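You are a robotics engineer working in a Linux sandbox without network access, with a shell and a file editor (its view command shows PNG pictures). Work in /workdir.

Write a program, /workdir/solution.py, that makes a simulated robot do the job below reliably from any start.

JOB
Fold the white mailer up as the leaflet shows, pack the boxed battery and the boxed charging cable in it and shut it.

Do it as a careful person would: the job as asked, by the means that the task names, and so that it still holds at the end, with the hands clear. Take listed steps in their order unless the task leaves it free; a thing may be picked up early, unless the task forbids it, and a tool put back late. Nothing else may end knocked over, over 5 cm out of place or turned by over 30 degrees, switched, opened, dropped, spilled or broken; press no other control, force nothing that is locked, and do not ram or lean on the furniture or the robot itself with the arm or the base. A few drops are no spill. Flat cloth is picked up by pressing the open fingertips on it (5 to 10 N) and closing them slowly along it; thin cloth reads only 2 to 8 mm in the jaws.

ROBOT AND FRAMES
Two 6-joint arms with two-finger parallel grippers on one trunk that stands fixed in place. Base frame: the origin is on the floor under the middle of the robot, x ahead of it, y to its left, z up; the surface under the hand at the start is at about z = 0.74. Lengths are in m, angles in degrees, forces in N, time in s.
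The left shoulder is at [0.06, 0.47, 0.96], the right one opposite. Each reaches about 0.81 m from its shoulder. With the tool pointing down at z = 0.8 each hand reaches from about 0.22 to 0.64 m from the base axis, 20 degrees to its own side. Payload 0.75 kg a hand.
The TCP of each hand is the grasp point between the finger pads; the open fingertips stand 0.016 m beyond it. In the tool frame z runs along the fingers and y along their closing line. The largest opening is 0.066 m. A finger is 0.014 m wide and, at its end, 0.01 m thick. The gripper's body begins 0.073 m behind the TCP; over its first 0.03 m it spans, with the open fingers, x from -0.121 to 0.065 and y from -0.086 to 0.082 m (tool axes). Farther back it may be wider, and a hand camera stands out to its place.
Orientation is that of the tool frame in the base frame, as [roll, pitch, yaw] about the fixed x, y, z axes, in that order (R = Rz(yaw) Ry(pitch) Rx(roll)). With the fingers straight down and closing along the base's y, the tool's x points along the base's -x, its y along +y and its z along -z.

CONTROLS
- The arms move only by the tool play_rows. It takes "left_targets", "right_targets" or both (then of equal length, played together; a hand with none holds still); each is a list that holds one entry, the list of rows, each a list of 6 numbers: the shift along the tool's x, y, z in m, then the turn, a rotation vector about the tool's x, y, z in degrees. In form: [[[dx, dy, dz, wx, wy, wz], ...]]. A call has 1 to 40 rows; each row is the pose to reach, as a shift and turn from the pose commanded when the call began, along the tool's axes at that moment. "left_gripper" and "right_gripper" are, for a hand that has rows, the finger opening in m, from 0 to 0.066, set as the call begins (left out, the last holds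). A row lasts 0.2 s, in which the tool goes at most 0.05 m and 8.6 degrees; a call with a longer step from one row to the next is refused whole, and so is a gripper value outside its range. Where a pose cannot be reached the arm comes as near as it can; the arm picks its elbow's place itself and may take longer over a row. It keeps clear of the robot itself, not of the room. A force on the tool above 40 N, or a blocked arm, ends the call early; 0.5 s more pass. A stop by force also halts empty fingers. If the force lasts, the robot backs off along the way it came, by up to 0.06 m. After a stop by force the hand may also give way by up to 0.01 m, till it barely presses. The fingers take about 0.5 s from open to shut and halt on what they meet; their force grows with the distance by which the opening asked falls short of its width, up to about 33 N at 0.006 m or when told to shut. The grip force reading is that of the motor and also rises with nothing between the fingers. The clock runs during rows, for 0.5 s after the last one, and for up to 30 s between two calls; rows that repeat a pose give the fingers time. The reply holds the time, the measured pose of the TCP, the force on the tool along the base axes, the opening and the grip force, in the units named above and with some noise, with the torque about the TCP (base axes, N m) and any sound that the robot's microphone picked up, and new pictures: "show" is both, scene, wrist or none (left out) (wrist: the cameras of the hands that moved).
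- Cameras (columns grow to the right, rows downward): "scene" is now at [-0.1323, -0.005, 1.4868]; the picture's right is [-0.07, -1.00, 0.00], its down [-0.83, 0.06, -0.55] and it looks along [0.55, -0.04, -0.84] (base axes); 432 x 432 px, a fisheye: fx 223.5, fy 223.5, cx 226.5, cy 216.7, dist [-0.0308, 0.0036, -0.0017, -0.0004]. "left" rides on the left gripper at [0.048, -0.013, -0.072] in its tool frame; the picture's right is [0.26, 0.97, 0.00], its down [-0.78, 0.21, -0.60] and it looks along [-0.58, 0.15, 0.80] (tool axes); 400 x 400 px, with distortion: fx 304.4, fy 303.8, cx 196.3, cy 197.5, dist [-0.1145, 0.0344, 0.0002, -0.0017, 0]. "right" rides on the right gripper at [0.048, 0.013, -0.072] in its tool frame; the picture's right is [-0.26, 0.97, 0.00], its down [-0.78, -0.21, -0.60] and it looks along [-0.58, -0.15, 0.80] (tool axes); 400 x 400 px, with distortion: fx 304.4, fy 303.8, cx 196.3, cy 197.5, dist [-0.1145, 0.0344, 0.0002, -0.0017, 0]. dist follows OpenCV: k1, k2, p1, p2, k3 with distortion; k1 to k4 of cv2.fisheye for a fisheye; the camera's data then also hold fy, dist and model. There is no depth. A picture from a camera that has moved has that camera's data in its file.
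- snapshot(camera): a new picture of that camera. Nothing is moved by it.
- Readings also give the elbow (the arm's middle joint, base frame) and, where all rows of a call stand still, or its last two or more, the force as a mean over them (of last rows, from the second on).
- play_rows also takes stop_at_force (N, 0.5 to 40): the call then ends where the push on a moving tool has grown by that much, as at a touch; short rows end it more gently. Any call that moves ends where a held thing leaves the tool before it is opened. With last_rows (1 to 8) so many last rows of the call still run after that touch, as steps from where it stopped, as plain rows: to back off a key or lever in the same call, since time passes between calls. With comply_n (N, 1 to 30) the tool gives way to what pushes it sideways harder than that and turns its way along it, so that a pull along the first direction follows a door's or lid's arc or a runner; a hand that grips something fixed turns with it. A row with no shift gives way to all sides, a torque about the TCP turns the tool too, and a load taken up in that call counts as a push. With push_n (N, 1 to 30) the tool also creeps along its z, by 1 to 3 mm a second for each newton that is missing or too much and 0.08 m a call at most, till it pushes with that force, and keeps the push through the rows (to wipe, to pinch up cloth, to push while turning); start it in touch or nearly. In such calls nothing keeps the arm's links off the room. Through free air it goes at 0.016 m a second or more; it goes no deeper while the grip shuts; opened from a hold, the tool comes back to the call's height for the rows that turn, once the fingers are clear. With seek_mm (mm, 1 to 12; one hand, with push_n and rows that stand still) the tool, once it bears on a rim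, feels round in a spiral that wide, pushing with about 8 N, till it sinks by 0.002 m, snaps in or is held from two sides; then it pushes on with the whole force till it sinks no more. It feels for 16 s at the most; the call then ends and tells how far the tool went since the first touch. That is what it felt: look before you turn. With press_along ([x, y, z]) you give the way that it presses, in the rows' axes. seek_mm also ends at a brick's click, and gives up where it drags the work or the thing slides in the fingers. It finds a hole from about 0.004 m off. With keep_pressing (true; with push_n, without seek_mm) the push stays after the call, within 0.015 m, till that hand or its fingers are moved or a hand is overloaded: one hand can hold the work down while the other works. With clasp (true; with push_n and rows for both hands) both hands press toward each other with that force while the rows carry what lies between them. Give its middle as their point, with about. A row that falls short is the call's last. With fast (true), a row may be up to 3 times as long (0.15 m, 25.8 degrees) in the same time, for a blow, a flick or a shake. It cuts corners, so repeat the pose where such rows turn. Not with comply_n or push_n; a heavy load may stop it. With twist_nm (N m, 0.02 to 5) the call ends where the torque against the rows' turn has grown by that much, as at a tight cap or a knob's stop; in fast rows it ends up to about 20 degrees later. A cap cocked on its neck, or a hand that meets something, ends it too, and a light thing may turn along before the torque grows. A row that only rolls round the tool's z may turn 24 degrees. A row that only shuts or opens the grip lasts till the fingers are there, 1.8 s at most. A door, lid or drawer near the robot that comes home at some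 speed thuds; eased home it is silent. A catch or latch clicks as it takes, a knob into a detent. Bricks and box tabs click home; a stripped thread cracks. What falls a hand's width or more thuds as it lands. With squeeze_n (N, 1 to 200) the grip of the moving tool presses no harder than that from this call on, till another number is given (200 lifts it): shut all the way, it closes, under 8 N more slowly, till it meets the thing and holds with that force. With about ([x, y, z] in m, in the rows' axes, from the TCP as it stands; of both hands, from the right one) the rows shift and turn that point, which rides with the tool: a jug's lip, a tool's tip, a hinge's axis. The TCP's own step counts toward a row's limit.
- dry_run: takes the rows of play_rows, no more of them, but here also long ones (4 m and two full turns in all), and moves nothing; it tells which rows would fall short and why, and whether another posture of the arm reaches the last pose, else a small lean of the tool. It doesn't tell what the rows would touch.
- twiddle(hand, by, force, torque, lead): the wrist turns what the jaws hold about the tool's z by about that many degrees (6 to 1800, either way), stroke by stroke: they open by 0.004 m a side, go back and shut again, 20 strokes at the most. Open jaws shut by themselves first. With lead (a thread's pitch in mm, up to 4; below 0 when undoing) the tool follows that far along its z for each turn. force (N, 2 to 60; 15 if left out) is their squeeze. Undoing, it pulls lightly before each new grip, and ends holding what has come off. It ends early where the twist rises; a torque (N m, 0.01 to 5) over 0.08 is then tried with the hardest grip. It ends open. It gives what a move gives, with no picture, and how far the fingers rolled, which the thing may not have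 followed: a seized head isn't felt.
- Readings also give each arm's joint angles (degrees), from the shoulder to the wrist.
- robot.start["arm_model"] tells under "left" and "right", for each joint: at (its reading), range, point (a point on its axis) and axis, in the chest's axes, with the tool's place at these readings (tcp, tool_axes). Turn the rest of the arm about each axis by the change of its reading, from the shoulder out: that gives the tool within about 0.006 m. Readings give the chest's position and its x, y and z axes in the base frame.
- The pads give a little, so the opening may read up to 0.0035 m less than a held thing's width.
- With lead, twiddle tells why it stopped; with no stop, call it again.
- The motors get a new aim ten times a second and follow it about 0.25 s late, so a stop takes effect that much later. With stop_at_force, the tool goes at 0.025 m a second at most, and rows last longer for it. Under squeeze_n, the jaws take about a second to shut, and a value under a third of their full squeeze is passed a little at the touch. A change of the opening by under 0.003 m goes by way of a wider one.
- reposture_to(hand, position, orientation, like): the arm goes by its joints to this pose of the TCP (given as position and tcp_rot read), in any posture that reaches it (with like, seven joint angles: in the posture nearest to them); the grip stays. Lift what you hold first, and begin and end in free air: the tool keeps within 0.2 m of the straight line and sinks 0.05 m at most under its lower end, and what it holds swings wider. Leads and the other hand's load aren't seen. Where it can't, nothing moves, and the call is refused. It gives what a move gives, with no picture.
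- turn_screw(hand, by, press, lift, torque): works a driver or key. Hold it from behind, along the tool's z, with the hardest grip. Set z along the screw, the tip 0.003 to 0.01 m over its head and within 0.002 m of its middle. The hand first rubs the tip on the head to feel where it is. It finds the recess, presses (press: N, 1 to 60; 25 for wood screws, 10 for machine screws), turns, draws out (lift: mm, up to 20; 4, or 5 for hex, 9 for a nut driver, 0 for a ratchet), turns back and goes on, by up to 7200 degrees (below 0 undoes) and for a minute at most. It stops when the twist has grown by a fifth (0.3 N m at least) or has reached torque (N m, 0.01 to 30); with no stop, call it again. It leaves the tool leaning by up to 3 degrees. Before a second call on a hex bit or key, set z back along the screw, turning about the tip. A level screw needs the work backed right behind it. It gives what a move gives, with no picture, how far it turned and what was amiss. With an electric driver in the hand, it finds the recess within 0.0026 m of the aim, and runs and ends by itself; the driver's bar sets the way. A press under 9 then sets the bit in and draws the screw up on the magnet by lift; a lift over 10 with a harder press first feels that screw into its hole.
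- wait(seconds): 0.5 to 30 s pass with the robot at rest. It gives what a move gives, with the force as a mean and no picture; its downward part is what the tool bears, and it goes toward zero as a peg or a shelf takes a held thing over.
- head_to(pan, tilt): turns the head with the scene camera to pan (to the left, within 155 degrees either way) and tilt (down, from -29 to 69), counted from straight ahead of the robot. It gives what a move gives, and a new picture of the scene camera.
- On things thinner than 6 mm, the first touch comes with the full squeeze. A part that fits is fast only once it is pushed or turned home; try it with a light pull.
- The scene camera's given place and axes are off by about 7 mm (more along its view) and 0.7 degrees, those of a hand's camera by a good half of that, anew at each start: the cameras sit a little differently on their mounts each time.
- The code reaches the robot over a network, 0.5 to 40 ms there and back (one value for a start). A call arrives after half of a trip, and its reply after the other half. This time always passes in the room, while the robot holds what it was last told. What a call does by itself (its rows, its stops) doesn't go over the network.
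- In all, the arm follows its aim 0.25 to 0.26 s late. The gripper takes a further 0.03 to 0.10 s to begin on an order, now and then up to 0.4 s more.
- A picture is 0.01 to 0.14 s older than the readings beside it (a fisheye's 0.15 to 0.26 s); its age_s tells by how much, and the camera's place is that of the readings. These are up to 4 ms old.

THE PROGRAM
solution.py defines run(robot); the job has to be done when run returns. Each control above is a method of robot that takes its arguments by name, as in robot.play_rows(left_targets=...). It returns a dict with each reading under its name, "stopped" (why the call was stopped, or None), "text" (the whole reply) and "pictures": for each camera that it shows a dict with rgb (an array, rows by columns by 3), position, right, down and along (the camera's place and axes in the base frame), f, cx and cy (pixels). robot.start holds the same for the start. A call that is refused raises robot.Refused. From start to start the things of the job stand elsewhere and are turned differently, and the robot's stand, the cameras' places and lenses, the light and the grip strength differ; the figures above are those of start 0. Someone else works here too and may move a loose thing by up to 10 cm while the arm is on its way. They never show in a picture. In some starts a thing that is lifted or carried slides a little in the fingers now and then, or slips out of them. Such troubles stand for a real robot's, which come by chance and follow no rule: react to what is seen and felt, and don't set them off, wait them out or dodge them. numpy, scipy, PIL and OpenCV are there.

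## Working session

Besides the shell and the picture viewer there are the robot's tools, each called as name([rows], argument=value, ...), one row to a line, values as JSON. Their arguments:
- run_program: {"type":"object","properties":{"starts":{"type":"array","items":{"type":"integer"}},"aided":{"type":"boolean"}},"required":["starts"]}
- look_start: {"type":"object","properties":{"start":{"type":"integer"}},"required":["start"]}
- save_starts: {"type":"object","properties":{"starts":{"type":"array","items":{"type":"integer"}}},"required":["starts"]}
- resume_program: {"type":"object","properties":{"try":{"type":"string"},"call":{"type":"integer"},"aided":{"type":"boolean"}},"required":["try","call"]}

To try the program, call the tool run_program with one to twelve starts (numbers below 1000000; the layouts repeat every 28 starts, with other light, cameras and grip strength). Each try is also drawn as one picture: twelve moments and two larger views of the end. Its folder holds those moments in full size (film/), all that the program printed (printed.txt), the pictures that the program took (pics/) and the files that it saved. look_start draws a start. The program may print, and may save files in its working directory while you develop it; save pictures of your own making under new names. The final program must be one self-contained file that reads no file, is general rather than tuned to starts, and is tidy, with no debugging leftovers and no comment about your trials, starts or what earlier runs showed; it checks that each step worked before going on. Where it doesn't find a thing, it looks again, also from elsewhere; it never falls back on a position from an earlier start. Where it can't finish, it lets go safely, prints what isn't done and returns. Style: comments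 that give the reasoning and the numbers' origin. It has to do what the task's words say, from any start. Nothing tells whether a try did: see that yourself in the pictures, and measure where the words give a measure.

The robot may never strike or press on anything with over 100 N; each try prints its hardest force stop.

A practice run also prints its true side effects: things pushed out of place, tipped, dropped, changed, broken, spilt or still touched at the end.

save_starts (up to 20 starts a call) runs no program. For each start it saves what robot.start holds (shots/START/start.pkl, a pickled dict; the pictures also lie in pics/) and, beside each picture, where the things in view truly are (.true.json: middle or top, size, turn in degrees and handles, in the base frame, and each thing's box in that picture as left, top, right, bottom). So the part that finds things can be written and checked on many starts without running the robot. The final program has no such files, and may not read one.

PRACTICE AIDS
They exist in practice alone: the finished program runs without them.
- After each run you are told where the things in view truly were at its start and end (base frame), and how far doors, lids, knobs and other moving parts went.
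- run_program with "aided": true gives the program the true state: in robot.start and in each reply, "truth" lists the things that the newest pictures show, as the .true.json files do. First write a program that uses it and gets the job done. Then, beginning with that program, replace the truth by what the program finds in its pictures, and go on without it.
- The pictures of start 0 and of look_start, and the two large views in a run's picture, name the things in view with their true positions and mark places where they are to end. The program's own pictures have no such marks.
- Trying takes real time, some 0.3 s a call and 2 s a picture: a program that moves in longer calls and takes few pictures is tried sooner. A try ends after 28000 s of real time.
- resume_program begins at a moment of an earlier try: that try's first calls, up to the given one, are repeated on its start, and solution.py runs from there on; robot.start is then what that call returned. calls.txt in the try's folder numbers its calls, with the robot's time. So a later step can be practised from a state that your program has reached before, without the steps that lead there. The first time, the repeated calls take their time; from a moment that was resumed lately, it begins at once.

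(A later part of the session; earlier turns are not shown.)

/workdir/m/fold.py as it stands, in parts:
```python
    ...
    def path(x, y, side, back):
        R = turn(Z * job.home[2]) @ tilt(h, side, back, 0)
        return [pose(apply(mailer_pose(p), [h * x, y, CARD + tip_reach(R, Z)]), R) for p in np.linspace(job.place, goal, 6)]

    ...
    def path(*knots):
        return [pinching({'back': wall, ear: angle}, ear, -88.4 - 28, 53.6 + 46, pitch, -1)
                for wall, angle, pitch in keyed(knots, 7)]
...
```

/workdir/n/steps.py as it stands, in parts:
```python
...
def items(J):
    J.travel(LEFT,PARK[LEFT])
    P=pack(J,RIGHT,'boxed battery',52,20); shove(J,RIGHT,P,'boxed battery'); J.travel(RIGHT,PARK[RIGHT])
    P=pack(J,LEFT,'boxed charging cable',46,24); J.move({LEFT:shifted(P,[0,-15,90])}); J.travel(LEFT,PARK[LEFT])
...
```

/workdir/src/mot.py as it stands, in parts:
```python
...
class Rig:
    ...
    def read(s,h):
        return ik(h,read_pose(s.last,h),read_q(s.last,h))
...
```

View /workdir/tmp/b.png

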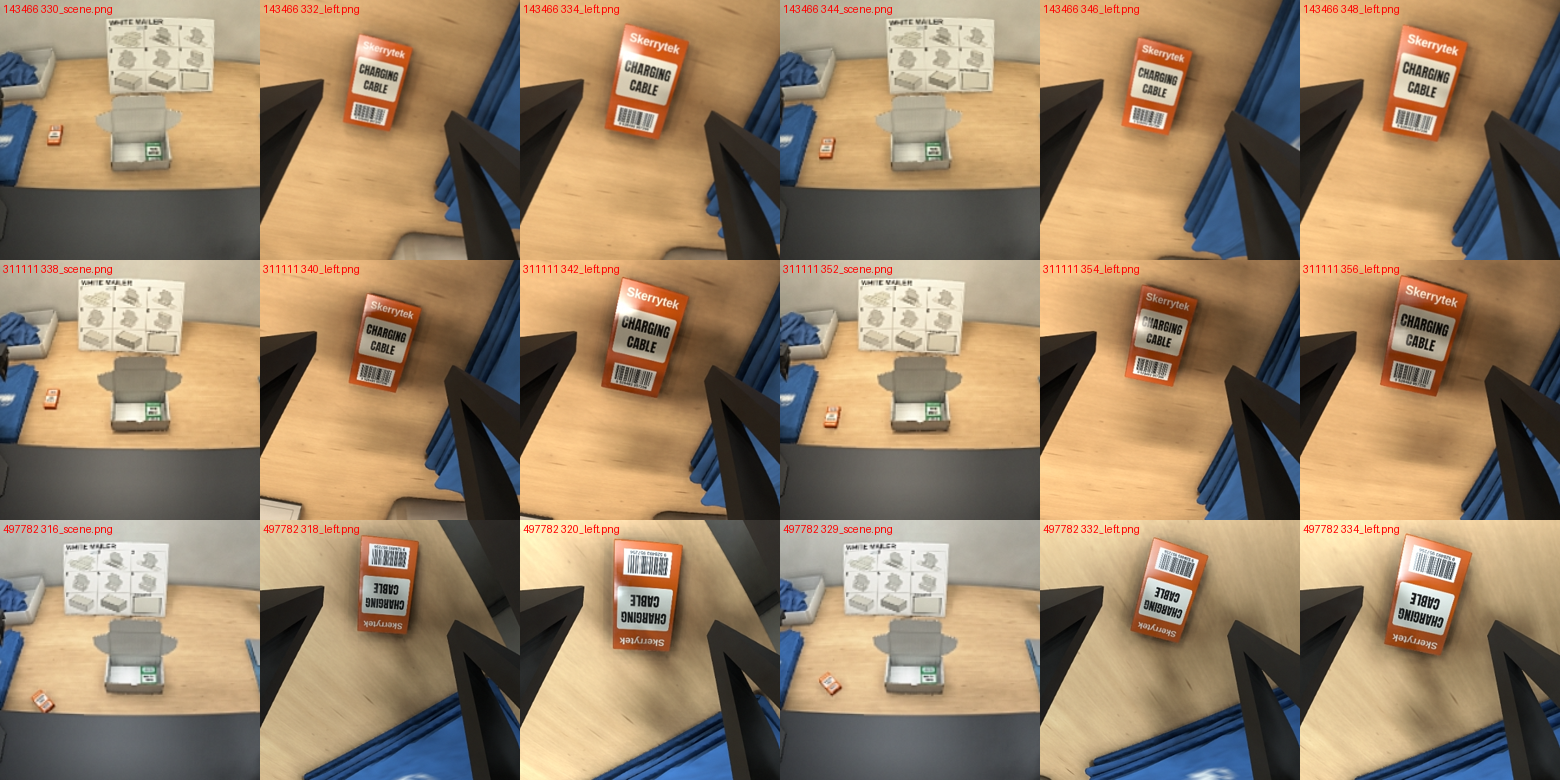

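```bash
cd /workdir && sed -n 1718,1943p solution.py
```

```text
    if inside:
        unpinch(job, -h)


def holds(job, item):
    """Whether the shut jaws read the box's width; the pads give by up to 3.5 mm."""
    return job.rig.arm[item.hand].opening == 0 and abs(job.rig.width(item.hand) - item.size[0]) < 4


def release(job, item, opening=WIDEST):
    job.rig.grip({item.hand: opening}, squeeze_n=200)
    job.let_go(item.hand, Z * 45)


def take(job, item, T, opening):
    """Grips a box, lifts it and tells whether it is held. It is carried low, so that it would not fall far if it
    slipped."""
    rig, h = job.rig, item.hand
    job.travel(h, shifted(T, Z * 60), opening)
    item.taken = T
    # The box may have been moved meanwhile. A finger that lands on it stays 11 mm too high, and shutting would then tip the
    # box up. Going down by 4 mm at a time shows that while the finger still presses lightly.
    for z in (8, 4, 0):
        rig.move({h: shifted(T, Z * z)}, step=8)
        if rig.tip(h)[2, 3] > T[2, 3] + z + 3.5:
            break
    else:
        rig.grip({h: 0}, squeeze_n=25)
    if holds(job, item):
        skew = wrap(np.degrees(np.arctan2(T[1, 1], T[0, 1])) - 180 - item.place[2], 180)
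        item.place, item.grasp = None, pose(R=turn(Z * skew)) @ GRASP
        rig.move({h: shifted(T, Z * (28 if opening == WIDEST else 80))}, step=8)
    if not holds(job, item):
        release(job, item, opening)
    return holds(job, item)


def pick(job, item):
    """Finds a box and takes it, unless it turns out to lie in the mailer. Look-alikes are ruled out by the closer view, and
    a box that lies too near the platform or a wall, or stands on its edge, is first moved."""
    ruled_out = []
    for _ in range(7):
        job.park(*HANDS)
        sight_item(job, item, ruled_out)
        T = hover(job, item)
        if T is None:
            ruled_out, item.place = ruled_out + [item.place] if len(ruled_out) < 2 else [], None
            continue
        if lies_inside(job, item):
            return
        h, walls = item.hand, job.cloud()[job.cloud()[:, 2] > TABLE + 5]
        openings = [wide for wide in (WIDEST, item.size[0] + 7)
                    if np.min([hand_distance(T, w, walls) for w in (wide, item.size[0])], initial=9) > 0]
        if item.standing or not openings or job.room(h, T, WIDEST) < (20 if item.place[0] < 300 else 0):
            draw(job, item, T)
        elif take(job, item, T, openings[0]):
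            return
    raise Failed(f'the {item.name} could not be picked up')


def work_area(job):
    """Points that the blank passes on its way to its working place, and those of the fingers that lift the side flaps."""
    blank = np.concatenate(list(PANEL_POINTS.values()))
    fingers = [(h * x, y, 0) for h in HANDS for x in (225, 245) for y in (-25, -8, 10)]
    return np.concatenate([apply(mailer_pose(p), blank) for p in np.linspace(job.place, job.home, 5)]
                          + [apply(mailer_pose(job.home), fingers)])


def free_spot(job, item):
    """The nearest place on the box's own side with 75 mm of bare wood around it, outside the work area."""
    xs, ys = np.arange(0, 850, 4), np.arange(-550, 550, 4)
    wood = np.uint8(card_map(job.scene(), xs, ys) < -0.3)
    own = apply(mailer_pose(item.place), item.corners[:4] * 1.35)
    cv2.fillPoly(wood, [np.int32((own[:, :2] - [xs[0], ys[0]])[:, ::-1] / 4)], 1)
    wood = cv2.morphologyEx(wood, cv2.MORPH_CLOSE, np.ones((3, 3)))
    for x, y, _ in work_area(job):
        cv2.circle(wood, (int((y - ys[0]) / 4), int((x - xs[0]) / 4)), 3, 0, -1)
    room = 4 * cv2.distanceTransform(wood, cv2.DIST_L2, 5)
    merit = np.minimum(room, 75) - 0.1 * np.hypot(xs[:, None] - item.place[0], ys - item.place[1])
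    merit[~np.outer((xs > 290) & (xs < 520), -item.hand * ys > 200)] = -np.inf
    i, j = np.unravel_index(merit.argmax(), merit.shape)
    return np.array([xs[i], ys[j], -90.])


def clear_way(job):
    """Sets aside any box that lies within 14 mm of the work area, so that the blank doesn't shove it along."""
    for item in job.items:
        if item.packed:
            continue
        for _ in range(4):
            job.park(*HANDS)
            sight_item(job, item)
            local = abs(apply(inv(mailer_pose(item.place)), work_area(job))[:, :2]) - item.size[:2] / 2
            if np.hypot(*np.maximum(local, 0).T).min() > 14 or in_tray(job, item):
                break
            spot = free_spot(job, item)
            pick(job, item)
            h = item.hand
            T = grasp_at(job, h, spot)
            job.travel(h, shifted(T, Z * 28))
            job.rig.move({h: T}, step=8)
            release(job, item)
            item.place = spot
        else:
            raise Failed(f'the {item.name} stays in the way')


def put_in(job, item):
    """Lays the held box crosswise in the mailer. The hand has room only within 27 mm of the middle, so the first box is
    then pushed to its end. The second goes beside it or, if that leaves no room, on top: both together are 34 mm high."""
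    rig, h = job.rig, item.hand
    others = [corners_in_mailer(job, other)[:, 0] for other in job.items if other.packed]
    x, item.level = h * 24, 0
    if others:
        end = np.sign(others[0].mean())
        x = -27 * end
        # The inner finger reaches 10 mm past the mailer's middle, which a 52 mm box leaves free from 36 mm on.
        if (end * others[0]).min() < 2 or abs(others[0].mean()) < 36:
            x, item.level = np.clip(others[0].mean(), -24, 24), job.items[0].size[2]
    floor = CARD + item.level
    T, beside = shifted(item.grasp, [x, 2.5, floor]), shifted(item.grasp, [h * 190, -18, 0])
    job.travel(h, job.world(shifted(beside, Z * 30)))
    if not holds(job, item):
        return release(job, item)
    # 82 mm clears the 58 mm wall.
    job.move({h: [shifted(beside, Z * 82), shifted(T, [0, -6, 82 - floor])]}, step=20)
    slip = item.slip(rig.view(h), rig.tip(h) @ inv(item.grasp)) if holds(job, item) else None
    # A box that hangs askew is set down beside the mailer to be taken anew; a small slip is made up for.
    if slip is None or abs(slip[1]) > 15 or abs(slip[3]) > 20:
        job.move({h: [shifted(beside, Z * z) for z in ((82, 22, 4) if holds(job, item) else (82,))]}, step=15)
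        return release(job, item)
    T = pose([x, 2.5 - slip[1], floor + max(0, -slip[2])], turn(Z * -slip[5])) @ item.grasp
    job.move({h: [shifted(T, Z * 60), shifted(T, Z * 8), T]}, step=7)
    rig.grip({h: item.size[0] + 7}, squeeze_n=200)
    job.move({h: shifted(T, [0, -3, 26])}, step=7)
    if not others:
        # The shut fingers go down beside the box's middle and push it till it is 46 mm from the mailer's.
        rig.grip({h: 0})
        T = shifted(GRASP, [h * 13, 2.5, floor])
        job.move({h: [shifted(T, [-h * back, y, z]) for back, y, z in ((35, -3, 26), (35, 0, 2), (0, 0, 2), (5, 0, 4))]}, step=6)
    job.move({h: shifted(T, [0, -10, 95])})


def seen_inside(job, item):
    """Looks for the box in the mailer; once it has been carried, with the other hand's camera too."""
    for h in (item.hand, -item.hand):
        job.park(-h)
        if item.measure(job.look(h), job.place) is not None:
            return lies_inside(job, item)
        if item.taken is None:
            break
    item.place = None
    return False


def pack(job, item):
    """Takes the box and puts it in until it is seen inside. One that was lost on the way is looked for again."""
    for _ in range(6):
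        if not seen_inside(job, item):
            pick(job, item)
        if lies_inside(job, item):
            item.packed = True
            return
        put_in(job, item)
    raise Failed(f'the {item.name} did not get into the mailer')


# ---------------------------------------------------------------- the whole job
def withdraw(job):
    """Lets go of whatever the hands hold, a box where it was taken, and takes them out of the way."""
    rig = job.rig
    for h in HANDS:
        try:
            rig.resync(h)
            for item in job.items:
                if item.hand == h and item.place is None and item.taken is not None and holds(job, item):
                    job.travel(h, shifted(item.taken, Z * 28))
                    rig.move({h: item.taken}, step=8)
                    release(job, item)
            if rig.arm[h].opening == 0 and rig.width(h) > 0.4:
                rig.grip({h: min(rig.width(h) + 20, WIDEST)}, squeeze_n=200)
            T = rig.arm[h].aim()
            if gap(T, PARK[h])[0] > 50:
                rig.move({h: shifted(T, -T[:3, 2] * 45)}, step=8)
        except Failed as trouble:
            print(f'Letting go with the {NAME[h]} hand: {trouble}')
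    for h in HANDS:
        try:
            job.park(h)
        except Failed as trouble:
            print(f'Parking the {NAME[h]} hand: {trouble}')


STEPS = [('find the mailer', set_up), ('lay it straight', square_up), ('raise the front wall', raise_front),
         ('raise the back wall', raise_back),
         ('lock the left side', lambda job: fold_side(job, LEFT)), ('lock the right side', lambda job: fold_side(job, RIGHT)),
         ('pack the battery', lambda job: pack(job, job.items[0])), ('pack the cable', lambda job: pack(job, job.items[1])),
         ('fold the right wing', lambda job: fold_wing(job, RIGHT)), ('fold the left wing', lambda job: fold_wing(job, LEFT)),
         ('bend the tuck flap', bend_tuck), ('shut the lid', shut_lid), ('take the hands away', lambda job: job.park(*HANDS))]


def carry_out(job, title, step):
    """Up to three attempts at a step. Each step begins with a look, so it goes on from whatever state the last one left."""
    for attempt in range(3):
        try:
            if job.home is not None:
                if attempt and job.folds['outer', RIGHT] < 80:
                    clear_way(job)
                bring_home(job)
            step(job)
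            return True
        # A picture with nothing usable in it, such as one that a hand fills, makes the fits raise a ValueError.
        except (Failed, ValueError) as trouble:
            print(f'Trying to {title}: {trouble}.')
            withdraw(job)
    return False


def run(robot):
    job = Job(robot)
    for done, (title, step) in enumerate(STEPS):
        if not carry_out(job, title, step):
            print('Not done: ' + ', '.join(title for title, _ in STEPS[done:]) + '.')
            return
    print('The mailer is folded, packed and shut.')
```

```bash
cd /workdir && for s in 143466 311111 497782; do echo == $s; python3 - <<E
import re
L=[l.split() for l in open('runs/089_start$s/calls.txt')]
import glob,os
f=sorted(glob.glob('runs/089_start$s/pics/*.png'))
f=[x for x in f if not os.path.basename(x).startswith('000')]
seq=''.join(os.path.basename(x).split('_')[1][0] for x in f)
i=seq.rfind('sllsll')
pc=[k for k,l in enumerate(L) if l[3] in('snapshot','head_to')]
print(len(pc),len(seq))
if len(pc)==len(seq):
    a,b=pc[i+2],pc[i+3]
    print([ (l[3][:4], round(float(l[1])-float(p[1]),1)) for p,l in zip(L[a:b],L[a+1:b+1])])
    a=pc[i+5]
    print([ (l[3][:4], round(float(l[1])-float(p[1]),1)) for p,l in zip(L[a:a+16],L[a+1:a+17])])
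E
done
```

```text
== 143466
56 69
== 311111
61 73
== 497782
54 67
```

```bash
cd /workdir && cat runs/089_start143466/pics/334_left.json | head -c 700; echo; python3 - <<'E'
import glob,os,json
for s in ['143466','311111','497782']:
    L=[l.split() for l in open(f'runs/089_start{s}/calls.txt')]
    # the last runs of calls between pictures
    out=[];cur=[]
    for p,l in zip(L[:-1],L[1:]):
        dt=round(float(l[1])-float(p[1]),1)
        if l[3]=='snapshot':
            out.append((l[0],cur));cur=[]
        else: cur.append(dt)
    print('==',s)
    for o in out[-20:]: print(o)
E
```

```text
{"position": [0.3995, 0.2878, 0.9075], "right": [-0.2031, 0.9747, 0.093], "down": [0.9034, 0.1499, 0.4017], "along": [0.3776, 0.1655, -0.911], "f": 304.4, "cx": 196.3, "cy": 197.5, "fy": 303.8, "dist": [-0.1145, 0.0344, 0.0002, -0.0017, 0], "model": "radial", "age_s": 0.033}
== 143466
('269', [1.7, 2.1, 1.0, 0.9, 1.8, 1.5, 6.1, 3.2])
('278', [3.6, 1.7, 1.6, 1.9, 4.8, 2.3, 5.5, 1.4])
('282', [4.6, 3.0, 1.1])
('285', [4.7, 2.7])
('287', [4.3])
('289', [3.5])
('291', [1.7])
('301', [1.6, 2.3, 0.9, 0.9, 2.0, 1.9, 1.3, 1.6, 2.8])
('303', [2.9])
('305', [1.7])
('314', [1.6, 2.1, 1.0, 0.9, 1.7, 1.6, 8.9, 3.1])
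('321', [3.6, 1.8, 1.5, 1.9, 5.5, 1.1])
('323', [1.6])
('342', [1.3, 3.7, 2.1, 2.0, 1.3, 0.9, 1.3, 5.5, 6.8, 5.5, 2.8, 1.3, 1.7, 1.4, 1.5, 5.1, 3.0, 1.2])
('346', [3.1, 2.8, 1.4])
('365', [1.3, 3.5, 2.2, 1.7, 1.3, 0.8, 1.3, 5.1, 6.8, 5.5, 2.8, 1.3, 1.7, 1.4, 1.5, 5.3, 3.0, 1.2])
('371', [6.5, 2.1, 1.4, 0.7, 1.1])
('385', [1.2, 3.5, 2.2, 1.9, 1.4, 7.8, 5.5, 3.8, 1.7, 1.4, 1.5, 3.8, 1.2])
('390', [1.3, 1.3, 0.9, 1.1])
('402', [1.3, 3.3, 9.1, 1.9, 2.7, 1.3, 8.6, 1.3, 1.7, 2.2, 1.1])
== 311111
('286', [3.5, 2.3, 1.5, 2.0, 4.7, 2.3, 5.5, 2.2])
('290', [4.5, 2.9, 1.2])
('293', [4.5, 3.0])
('295', [4.6])
('297', [3.0])
('299', [1.7])
('309', [1.6, 2.2, 0.9, 0.9, 1.9, 2.0, 1.3, 1.6, 2.6])
('311', [2.8])
('313', [1.6])
('322', [1.6, 2.1, 0.9, 1.0, 1.7, 1.6, 6.9, 3.1])
('329', [3.5, 1.7, 1.6, 1.9, 5.5, 1.2])
('331', [1.6])
('350', [1.3, 3.7, 2.1, 1.7, 1.3, 0.9, 1.3, 5.2, 6.7, 5.6, 2.7, 1.4, 1.7, 1.3, 1.6, 5.3, 3.0, 1.1])
('352', [1.7])
('356', [3.4, 3.0, 2.2])
('375', [1.3, 3.7, 2.1, 1.7, 1.4, 0.7, 1.5, 5.4, 6.8, 5.5, 2.7, 1.4, 1.7, 1.3, 1.6, 5.2, 3.1, 2.0])
('381', [6.1, 2.1, 1.4, 0.7, 1.1])
('395', [1.3, 3.7, 2.1, 1.7, 1.4, 7.8, 5.5, 3.8, 1.7, 1.3, 1.6, 3.8, 2.0])
('400', [1.4, 1.3, 0.9, 1.2])
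('412', [1.3, 3.0, 8.6, 1.3, 2.7, 1.4, 8.5, 1.3, 1.8, 2.1, 2.0])
== 497782
('249', [1.7])
('258', [1.6, 2.2, 0.9, 0.9, 2.1, 1.6, 9.5, 3.1])
('267', [3.4, 2.1, 1.5, 2.0, 4.7, 2.3, 5.6, 1.3])
('271', [4.6, 3.0, 1.3])
('273', [3.5])
('275', [3.1])
('277', [1.7])
('286', [2.2, 2.2, 2.1, 1.4, 4.9, 1.4, 1.7, 2.4])
('289', [3.3, 1.3])
('291', [1.7])
('300', [1.5, 2.2, 0.9, 0.9, 2.3, 1.5, 8.9, 3.1])
('307', [3.5, 1.8, 1.5, 1.9, 5.5, 1.1])
('309', [1.6])
('328', [1.3, 3.7, 2.2, 2.1, 1.3, 0.8, 1.3, 4.9, 6.8, 5.5, 2.7, 1.4, 1.7, 1.3, 1.5, 5.1, 3.0, 1.2])
('332', [3.1, 3.0, 1.3])
('351', [1.3, 3.7, 2.1, 1.9, 1.3, 0.8, 1.3, 5.5, 6.8, 5.5, 2.8, 1.3, 1.7, 1.3, 1.6, 5.0, 3.0, 2.0])
('357', [6.2, 2.1, 1.3, 0.7, 1.2])
('371', [1.2, 3.7, 2.1, 1.7, 1.3, 7.8, 5.5, 3.9, 1.7, 1.3, 1.6, 3.8, 1.1])
('376', [1.3, 1.4, 0.7, 1.1])
('388', [1.3, 3.6, 8.8, 1.3, 2.8, 1.3, 8.5, 1.3, 1.7, 2.2, 1.1])
```

```bash
cd /workdir && cmp solution.py solution_088.py && cat > solution.py <<'E'
def run(robot):
    s = robot.start
    print({k: v for k, v in s.items() if k in ('time_s', 'right_position', 'right_tcp_rot', 'right_gripper_width', 'right_grasp_force', 'stopped')})
    print(s.get('text', '')[:700])
E
```

```text
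(no output)
```

resume_program(try="089_start183220", call=47)

```text
start 183220: the program ran to its end; ended at 116 s after 0 calls; force stops 0; side effects: boxed battery is still touched; picture: runs/090_start183220/film.png
truly, at the start (base frame, m): white mailer middle [0.311, -0.053, 0.741], turned -81.0 degrees; boxed battery middle [0.417, -0.309, 0.748], turned -11.0 degrees; white mailer inside top [0.315, -0.053, 0.742], turned -81.0 degrees; boxed charging cable middle [0.273, 0.239, 0.749], turned 72.0 degrees; white mailer left back ear middle [0.373, 0.07, 0.741], turned to 0.0 degrees (shut 90.0, open 0.0); white mailer left outer wall middle [0.292, 0.065, 0.741], turned to -0.0 degrees (shut 90.0, open 0.0); white mailer left wall top middle [0.287, 0.096, 0.741], turned to 0.0 degrees (shut 90.0, open 0.0); white mailer left inner wall middle [0.282, 0.126, 0.741], turned to 0.0 degrees (shut 90.0, open 0.0); white mailer right inner wall middle [0.34, -0.233, 0.741], turned to 0.0 degrees (shut 90.0, open 0.0); white mailer right wall top middle [0.335, -0.203, 0.741], turned to 0.0 degrees (shut 90.0, open 0.0); white mailer left lid wing middle [0.458, 0.075, 0.741], turned to 0.0 degrees (shut 90.0, open 0.0); white mailer back wall middle [0.393, -0.04, 0.741], turned to -0.0 degrees (shut 90.0, open 0.0); white mailer right outer wall middle [0.33, -0.172, 0.741], turned to -0.0 degrees (shut 90.0, open 0.0); white mailer left front ear middle [0.214, 0.044, 0.741], turned to -0.0 degrees (shut 90.0, open 0.0); white mailer right back ear middle [0.409, -0.151, 0.741], turned to 0.0 degrees (shut 90.0, open 0.0); white mailer lid middle [0.473, -0.028, 0.741], turned to -0.0 degrees (shut 90.0, open 0.0)
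truly, at the end (base frame, m): white mailer middle [0.311, -0.053, 0.741], turned -81.0 degrees; boxed battery middle [0.454, -0.357, 0.778], turned -15.0 degrees; white mailer inside top [0.315, -0.053, 0.742], turned -81.0 degrees; boxed charging cable middle [0.273, 0.239, 0.749], turned 72.0 degrees; white mailer right inner wall middle [0.34, -0.233, 0.741], turned to 0.0 degrees (shut 90.0, open 0.0); pressure plate middle [0.465, -0.533, 0.757], turned -90.0 degrees; white mailer right back ear middle [0.409, -0.151, 0.741], turned to 0.0 degrees (shut 90.0, open 0.0); white mailer right outer wall middle [0.33, -0.172, 0.741], turned to -0.0 degrees (shut 90.0, open 0.0); white mailer right lid wing middle [0.491, -0.13, 0.741], turned to 0.0 degrees (shut 90.0, open 0.0); replacement screen middle [0.305, -0.533, 0.754], turned -90.0 degrees; foam pad middle [0.465, -0.625, 0.755], turned -90.0 degrees; white mailer right front ear middle [0.249, -0.177, 0.741], turned to -0.0 degrees (shut 90.0, open 0.0); phone board middle [0.385, -0.625, 0.746], turned -90.0 degrees; folded blue t-shirt middle [0.405, 0.546, 0.769], turned -89.0 degrees; purple phone middle [0.305, -0.625, 0.757], turned -90.0 degrees; folded blue t-shirt middle [0.411, 0.538, 0.749], turned -91.0 degrees
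truly, parts that move: white mailer left back ear turns from 90 (shut) to 0 (open) degrees: 0 at the start, 0 to 0 on the way, 0 at the end; white mailer left outer wall turns from 90 (shut) to 0 (open) degrees: -0 at the start, -0 to -0 on the way, -0 at the end; white mailer left wall top turns from 90 (shut) to 0 (open) degrees: 0 at the start, 0 to 0 on the way, 0 at the end; white mailer left inner wall turns from 90 (shut) to 0 (open) degrees: 0 at the start, 0 to 0 on the way, 0 at the end; white mailer right inner wall turns from 90 (shut) to 0 (open) degrees: 0 at the start, 0 to 0 on the way, 0 at the end; white mailer right wall top turns from 90 (shut) to 0 (open) degrees: 0 at the start, 0 to 0 on the way, 0 at the end; white mailer left lid wing turns from 90 (shut) to 0 (open) degrees: 0 at the start, 0 to 0 on the way, 0 at the end; white mailer back wall turns from 90 (shut) to 0 (open) degrees: -0 at the start, -0 to -0 on the way, -0 at the end
{'stopped': None, 'time_s': 116.4, 'right_position': [0.4572, -0.3555, 0.7897], 'right_tcp_rot': [179.8, -14.3, -100.5], 'right_gripper_width': 0.051, 'right_grasp_force': 26.5}
time_s: 116.4
left_position: [0.2949, 0.4059, 1.0095]
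left_tcp_rot: [177.6, -0.5, -179.4]
left_wrist_force: [-0.4, 0.8, -0.7]
left_torque: [-0.01, -0.02, -0.04]
left_gripper_width: 0.066
left_grasp_force: 0.1
left_joint angles: [17.1, -20.2, 0.0, 120.4, -2.2, 81.1, 18.0]
left_elbow: [0.0125, 0.4841, 1.2631]
right_position: [0.4572, -0.3555, 0.7897]
right_tcp_rot: [179.8, -14.3, -100.5]
right_wrist_force: [-3.3, -2.4, -9.0]
right_torque: [0.17, -0.29, 0.08]
right_gripper_width: 0.051
right_grasp_force: 26.5
right_joint angles: [21.8, 32.7, 0.0, 98.3, -14.2, 57.8, -49.2]
right_elbow: [0.256, -0.3902, 1.1802]
right joints allow a turn about the tool's z of: [220.0, -120.0]
chest position: [-0.0
```

resume_program(try="089_start183220", call=48)

```text
start 183220: the program ran to its end; ended at 120 s after 0 calls; force stops 0; side effects: boxed battery is still touched; picture: runs/091_start183220/film.png
truly, at the start (base frame, m): white mailer middle [0.311, -0.053, 0.741], turned -81.0 degrees; boxed battery middle [0.417, -0.309, 0.748], turned -11.0 degrees; white mailer inside top [0.315, -0.053, 0.742], turned -81.0 degrees; boxed charging cable middle [0.273, 0.239, 0.749], turned 72.0 degrees; white mailer left back ear middle [0.373, 0.07, 0.741], turned to 0.0 degrees (shut 90.0, open 0.0); white mailer left outer wall middle [0.292, 0.065, 0.741], turned to -0.0 degrees (shut 90.0, open 0.0); white mailer left wall top middle [0.287, 0.096, 0.741], turned to 0.0 degrees (shut 90.0, open 0.0); white mailer left inner wall middle [0.282, 0.126, 0.741], turned to 0.0 degrees (shut 90.0, open 0.0); white mailer right inner wall middle [0.34, -0.233, 0.741], turned to 0.0 degrees (shut 90.0, open 0.0); white mailer right wall top middle [0.335, -0.203, 0.741], turned to 0.0 degrees (shut 90.0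, open 0.0); white mailer left lid wing middle [0.458, 0.075, 0.741], turned to 0.0 degrees (shut 90.0, open 0.0); white mailer back wall middle [0.393, -0.04, 0.741], turned to -0.0 degrees (shut 90.0, open 0.0); white mailer right outer wall middle [0.33, -0.172, 0.741], turned to -0.0 degrees (shut 90.0, open 0.0); white mailer left front ear middle [0.214, 0.044, 0.741], turned to -0.0 degrees (shut 90.0, open 0.0); white mailer right back ear middle [0.409, -0.151, 0.741], turned to 0.0 degrees (shut 90.0, open 0.0); white mailer lid middle [0.473, -0.028, 0.741], turned to -0.0 degrees (shut 90.0, open 0.0)
truly, at the end (base frame, m): white mailer middle [0.311, -0.053, 0.741], turned -81.0 degrees; boxed battery middle [0.44, -0.331, 0.775], turned -90.0 degrees; white mailer inside top [0.315, -0.053, 0.742], turned -81.0 degrees; boxed charging cable middle [0.273, 0.239, 0.749], turned 72.0 degrees; white mailer right inner wall middle [0.34, -0.233, 0.741], turned to 0.0 degrees (shut 90.0, open 0.0); white mailer right back ear middle [0.409, -0.151, 0.741], turned to 0.0 degrees (shut 90.0, open 0.0); white mailer right outer wall middle [0.33, -0.172, 0.741], turned to -0.0 degrees (shut 90.0, open 0.0); pressure plate middle [0.465, -0.533, 0.757], turned -90.0 degrees; white mailer right lid wing middle [0.491, -0.13, 0.741], turned to 0.0 degrees (shut 90.0, open 0.0); replacement screen middle [0.305, -0.533, 0.754], turned -90.0 degrees; white mailer right front ear middle [0.249, -0.177, 0.741], turned to -0.0 degrees (shut 90.0, open 0.0); foam pad middle [0.465, -0.625, 0.755], turned -90.0 degrees; white mailer back wall middle [0.393, -0.04, 0.741], turned to -0.0 degrees (shut 90.0, open 0.0); phone board middle [0.385, -0.625, 0.746], turned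 -90.0 degrees; folded blue t-shirt middle [0.405, 0.546, 0.769], turned -89.0 degrees; white mailer lid middle [0.473, -0.028, 0.741], turned to -0.0 degrees (shut 90.0, open 0.0)
truly, parts that move: white mailer left back ear turns from 90 (shut) to 0 (open) degrees: 0 at the start, 0 to 0 on the way, 0 at the end; white mailer left outer wall turns from 90 (shut) to 0 (open) degrees: -0 at the start, -0 to -0 on the way, -0 at the end; white mailer left wall top turns from 90 (shut) to 0 (open) degrees: 0 at the start, 0 to 0 on the way, 0 at the end; white mailer left inner wall turns from 90 (shut) to 0 (open) degrees: 0 at the start, 0 to 0 on the way, 0 at the end; white mailer right inner wall turns from 90 (shut) to 0 (open) degrees: 0 at the start, 0 to 0 on the way, 0 at the end; white mailer right wall top turns from 90 (shut) to 0 (open) degrees: 0 at the start, 0 to 0 on the way, 0 at the end; white mailer left lid wing turns from 90 (shut) to 0 (open) degrees: 0 at the start, 0 to 0 on the way, 0 at the end; white mailer back wall turns from 90 (shut) to 0 (open) degrees: -0 at the start, -0 to -0 on the way, -0 at the end
{'stopped': None, 'time_s': 119.6, 'right_position': [0.4432, -0.3326, 0.7861], 'right_tcp_rot': [-178.4, -12.7, -175.8], 'right_gripper_width': 0.051, 'right_grasp_force': 26.5}
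time_s: 119.6
left_position: [0.2949, 0.4059, 1.0096]
left_tcp_rot: [177.6, -0.5, -179.4]
left_wrist_force: [-0.4, 0.8, -0.7]
left_torque: [-0.01, -0.02, -0.04]
left_gripper_width: 0.066
left_grasp_force: 0.1
left_joint angles: [17.1, -20.2, 0.0, 120.4, -2.2, 81.1, 18.0]
left_elbow: [0.0125, 0.4841, 1.2631]
right_position: [0.4432, -0.3326, 0.7861]
right_tcp_rot: [-178.4, -12.7, -175.8]
right_wrist_force: [-14.7, -4.9, 2.2]
right_torque: [0.01, -0.26, 0.11]
right_gripper_width: 0.051
right_grasp_force: 26.5
right_joint angles: [18.9, 34.8, 0.0, 94.9, 1.8, 63.1, 13.5]
right_elbow: [0.267, -0.3982, 1.1722]
right joints allow a turn about the tool's z of: [160.0, -190.0]
chest position: [-0.0,
```

```bash
cd /workdir && cp solution_088.py solution.py && cmp solution.py runs/089_start183220/solution.py && echo restored
```

```text
restored
```

```bash
cd /workdir && for d in runs/088_* runs/089_*; do q=$(ls $d/pics | grep png | grep -v ^000 | sed -E 's/^[0-9]+_(.).*/\1/' | tr -d '\n'); cmp -s solution.py $d/solution.py && same=same || same=DIFF; echo "$d $same $(echo $q | grep -oE 'sllsll|srrsrr' | tr '\n' ' ') | $(wc -l < $d/printed.txt) | $(tail -1 $d/printed.txt)"; done; python3 -c "import ast;ast.parse(open('solution.py').read());print('parses')"; wc -l solution.py; grep -nE "open\(|truth|pickle|imwrite|\.save\(" solution.py
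```

```text
runs/088_start120072 same  | 1 | The mailer is folded, packed and shut.
runs/088_start121690 same  | 1 | The mailer is folded, packed and shut.
runs/088_start267915 same  | 1 | The mailer is folded, packed and shut.
runs/088_start484675 same  | 1 | The mailer is folded, packed and shut.
runs/088_start553536 same  | 1 | The mailer is folded, packed and shut.
runs/088_start562211 same sllsll  | 1 | The mailer is folded, packed and shut.
runs/088_start569334 same sllsll  | 1 | The mailer is folded, packed and shut.
runs/088_start609523 same  | 1 | The mailer is folded, packed and shut.
runs/088_start620605 same  | 1 | The mailer is folded, packed and shut.
runs/088_start652633 same  | 1 | The mailer is folded, packed and shut.
runs/088_start6772 same  | 1 | The mailer is folded, packed and shut.
runs/088_start882753 same  | 1 | The mailer is folded, packed and shut.
runs/089_start143466 same sllsll  | 1 | The mailer is folded, packed and shut.
runs/089_start183220 same srrsrr  | 1 | The mailer is folded, packed and shut.
runs/089_start254541 same  | 1 | The mailer is folded, packed and shut.
runs/089_start311111 same sllsll  | 1 | The mailer is folded, packed and shut.
runs/089_start403262 same  | 1 | The mailer is folded, packed and shut.
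runs/089_start497782 same sllsll  | 1 | The mailer is folded, packed and shut.
runs/089_start565657 same  | 1 | The mailer is folded, packed and shut.
runs/089_start700323 same  | 1 | The mailer is folded, packed and shut.
runs/089_start761103 same  | 1 | The mailer is folded, packed and shut.
runs/089_start76116 same  | 1 | The mailer is folded, packed and shut.
runs/089_start868213 same  | 1 | The mailer is folded, packed and shut.
runs/089_start933344 same  | 2 | The mailer is folded, packed and shut.
parses
1942 solution.py
```

```bash
cd /workdir && python3 - <<'E'
import glob
# Runs of moves between two pictures that begin like a descent onto a box (travel, then 8, 4, 0 mm).
for d in sorted(glob.glob('runs/088_*')+glob.glob('runs/089_*')):
    L=[l.split() for l in open(d+'/calls.txt')]
    out=[];cur=[]
    for p,l in zip(L[:-1],L[1:]):
        dt=round(float(l[1])-float(p[1]),1)
        if l[3]=='snapshot':
            if 6<=len(cur)<=10 and 1.3<=cur[0]<=2.4 and 1.9<=cur[1]<=2.5 and cur[-1]>2 and max(cur)<5.2: out.append((l[0],cur))
            cur=[]
        else: cur.append(dt)
    if out: print(d,out)
E
```

```text
runs/088_start267915 [('309', [1.6, 2.3, 0.9, 0.9, 1.8, 1.5, 3.8, 3.2])]
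runs/088_start562211 [('40', [1.6, 2.1, 1.0, 0.9, 3.3, 2.0, 1.3, 1.5, 3.3])]
runs/088_start6772 [('309', [1.6, 2.1, 0.9, 0.9, 2.3, 1.5, 4.6, 3.1])]
runs/089_start143466 [('301', [1.6, 2.3, 0.9, 0.9, 2.0, 1.9, 1.3, 1.6, 2.8])]
runs/089_start183220 [('37', [1.6, 2.2, 0.9, 1.6, 1.3, 1.6, 3.4])]
runs/089_start311111 [('309', [1.6, 2.2, 0.9, 0.9, 1.9, 2.0, 1.3, 1.6, 2.6])]
runs/089_start403262 [('278', [1.6, 2.1, 1.0, 0.9, 1.7, 1.6, 4.4, 3.1])]
runs/089_start497782 [('286', [2.2, 2.2, 2.1, 1.4, 4.9, 1.4, 1.7, 2.4])]
runs/089_start761103 [('316', [1.6, 2.1, 1.0, 0.9, 2.2, 1.5, 4.2, 3.2])]
runs/089_start868213 [('262', [1.6, 2.2, 0.9, 0.9, 2.0, 1.5, 3.9, 3.1])]
```

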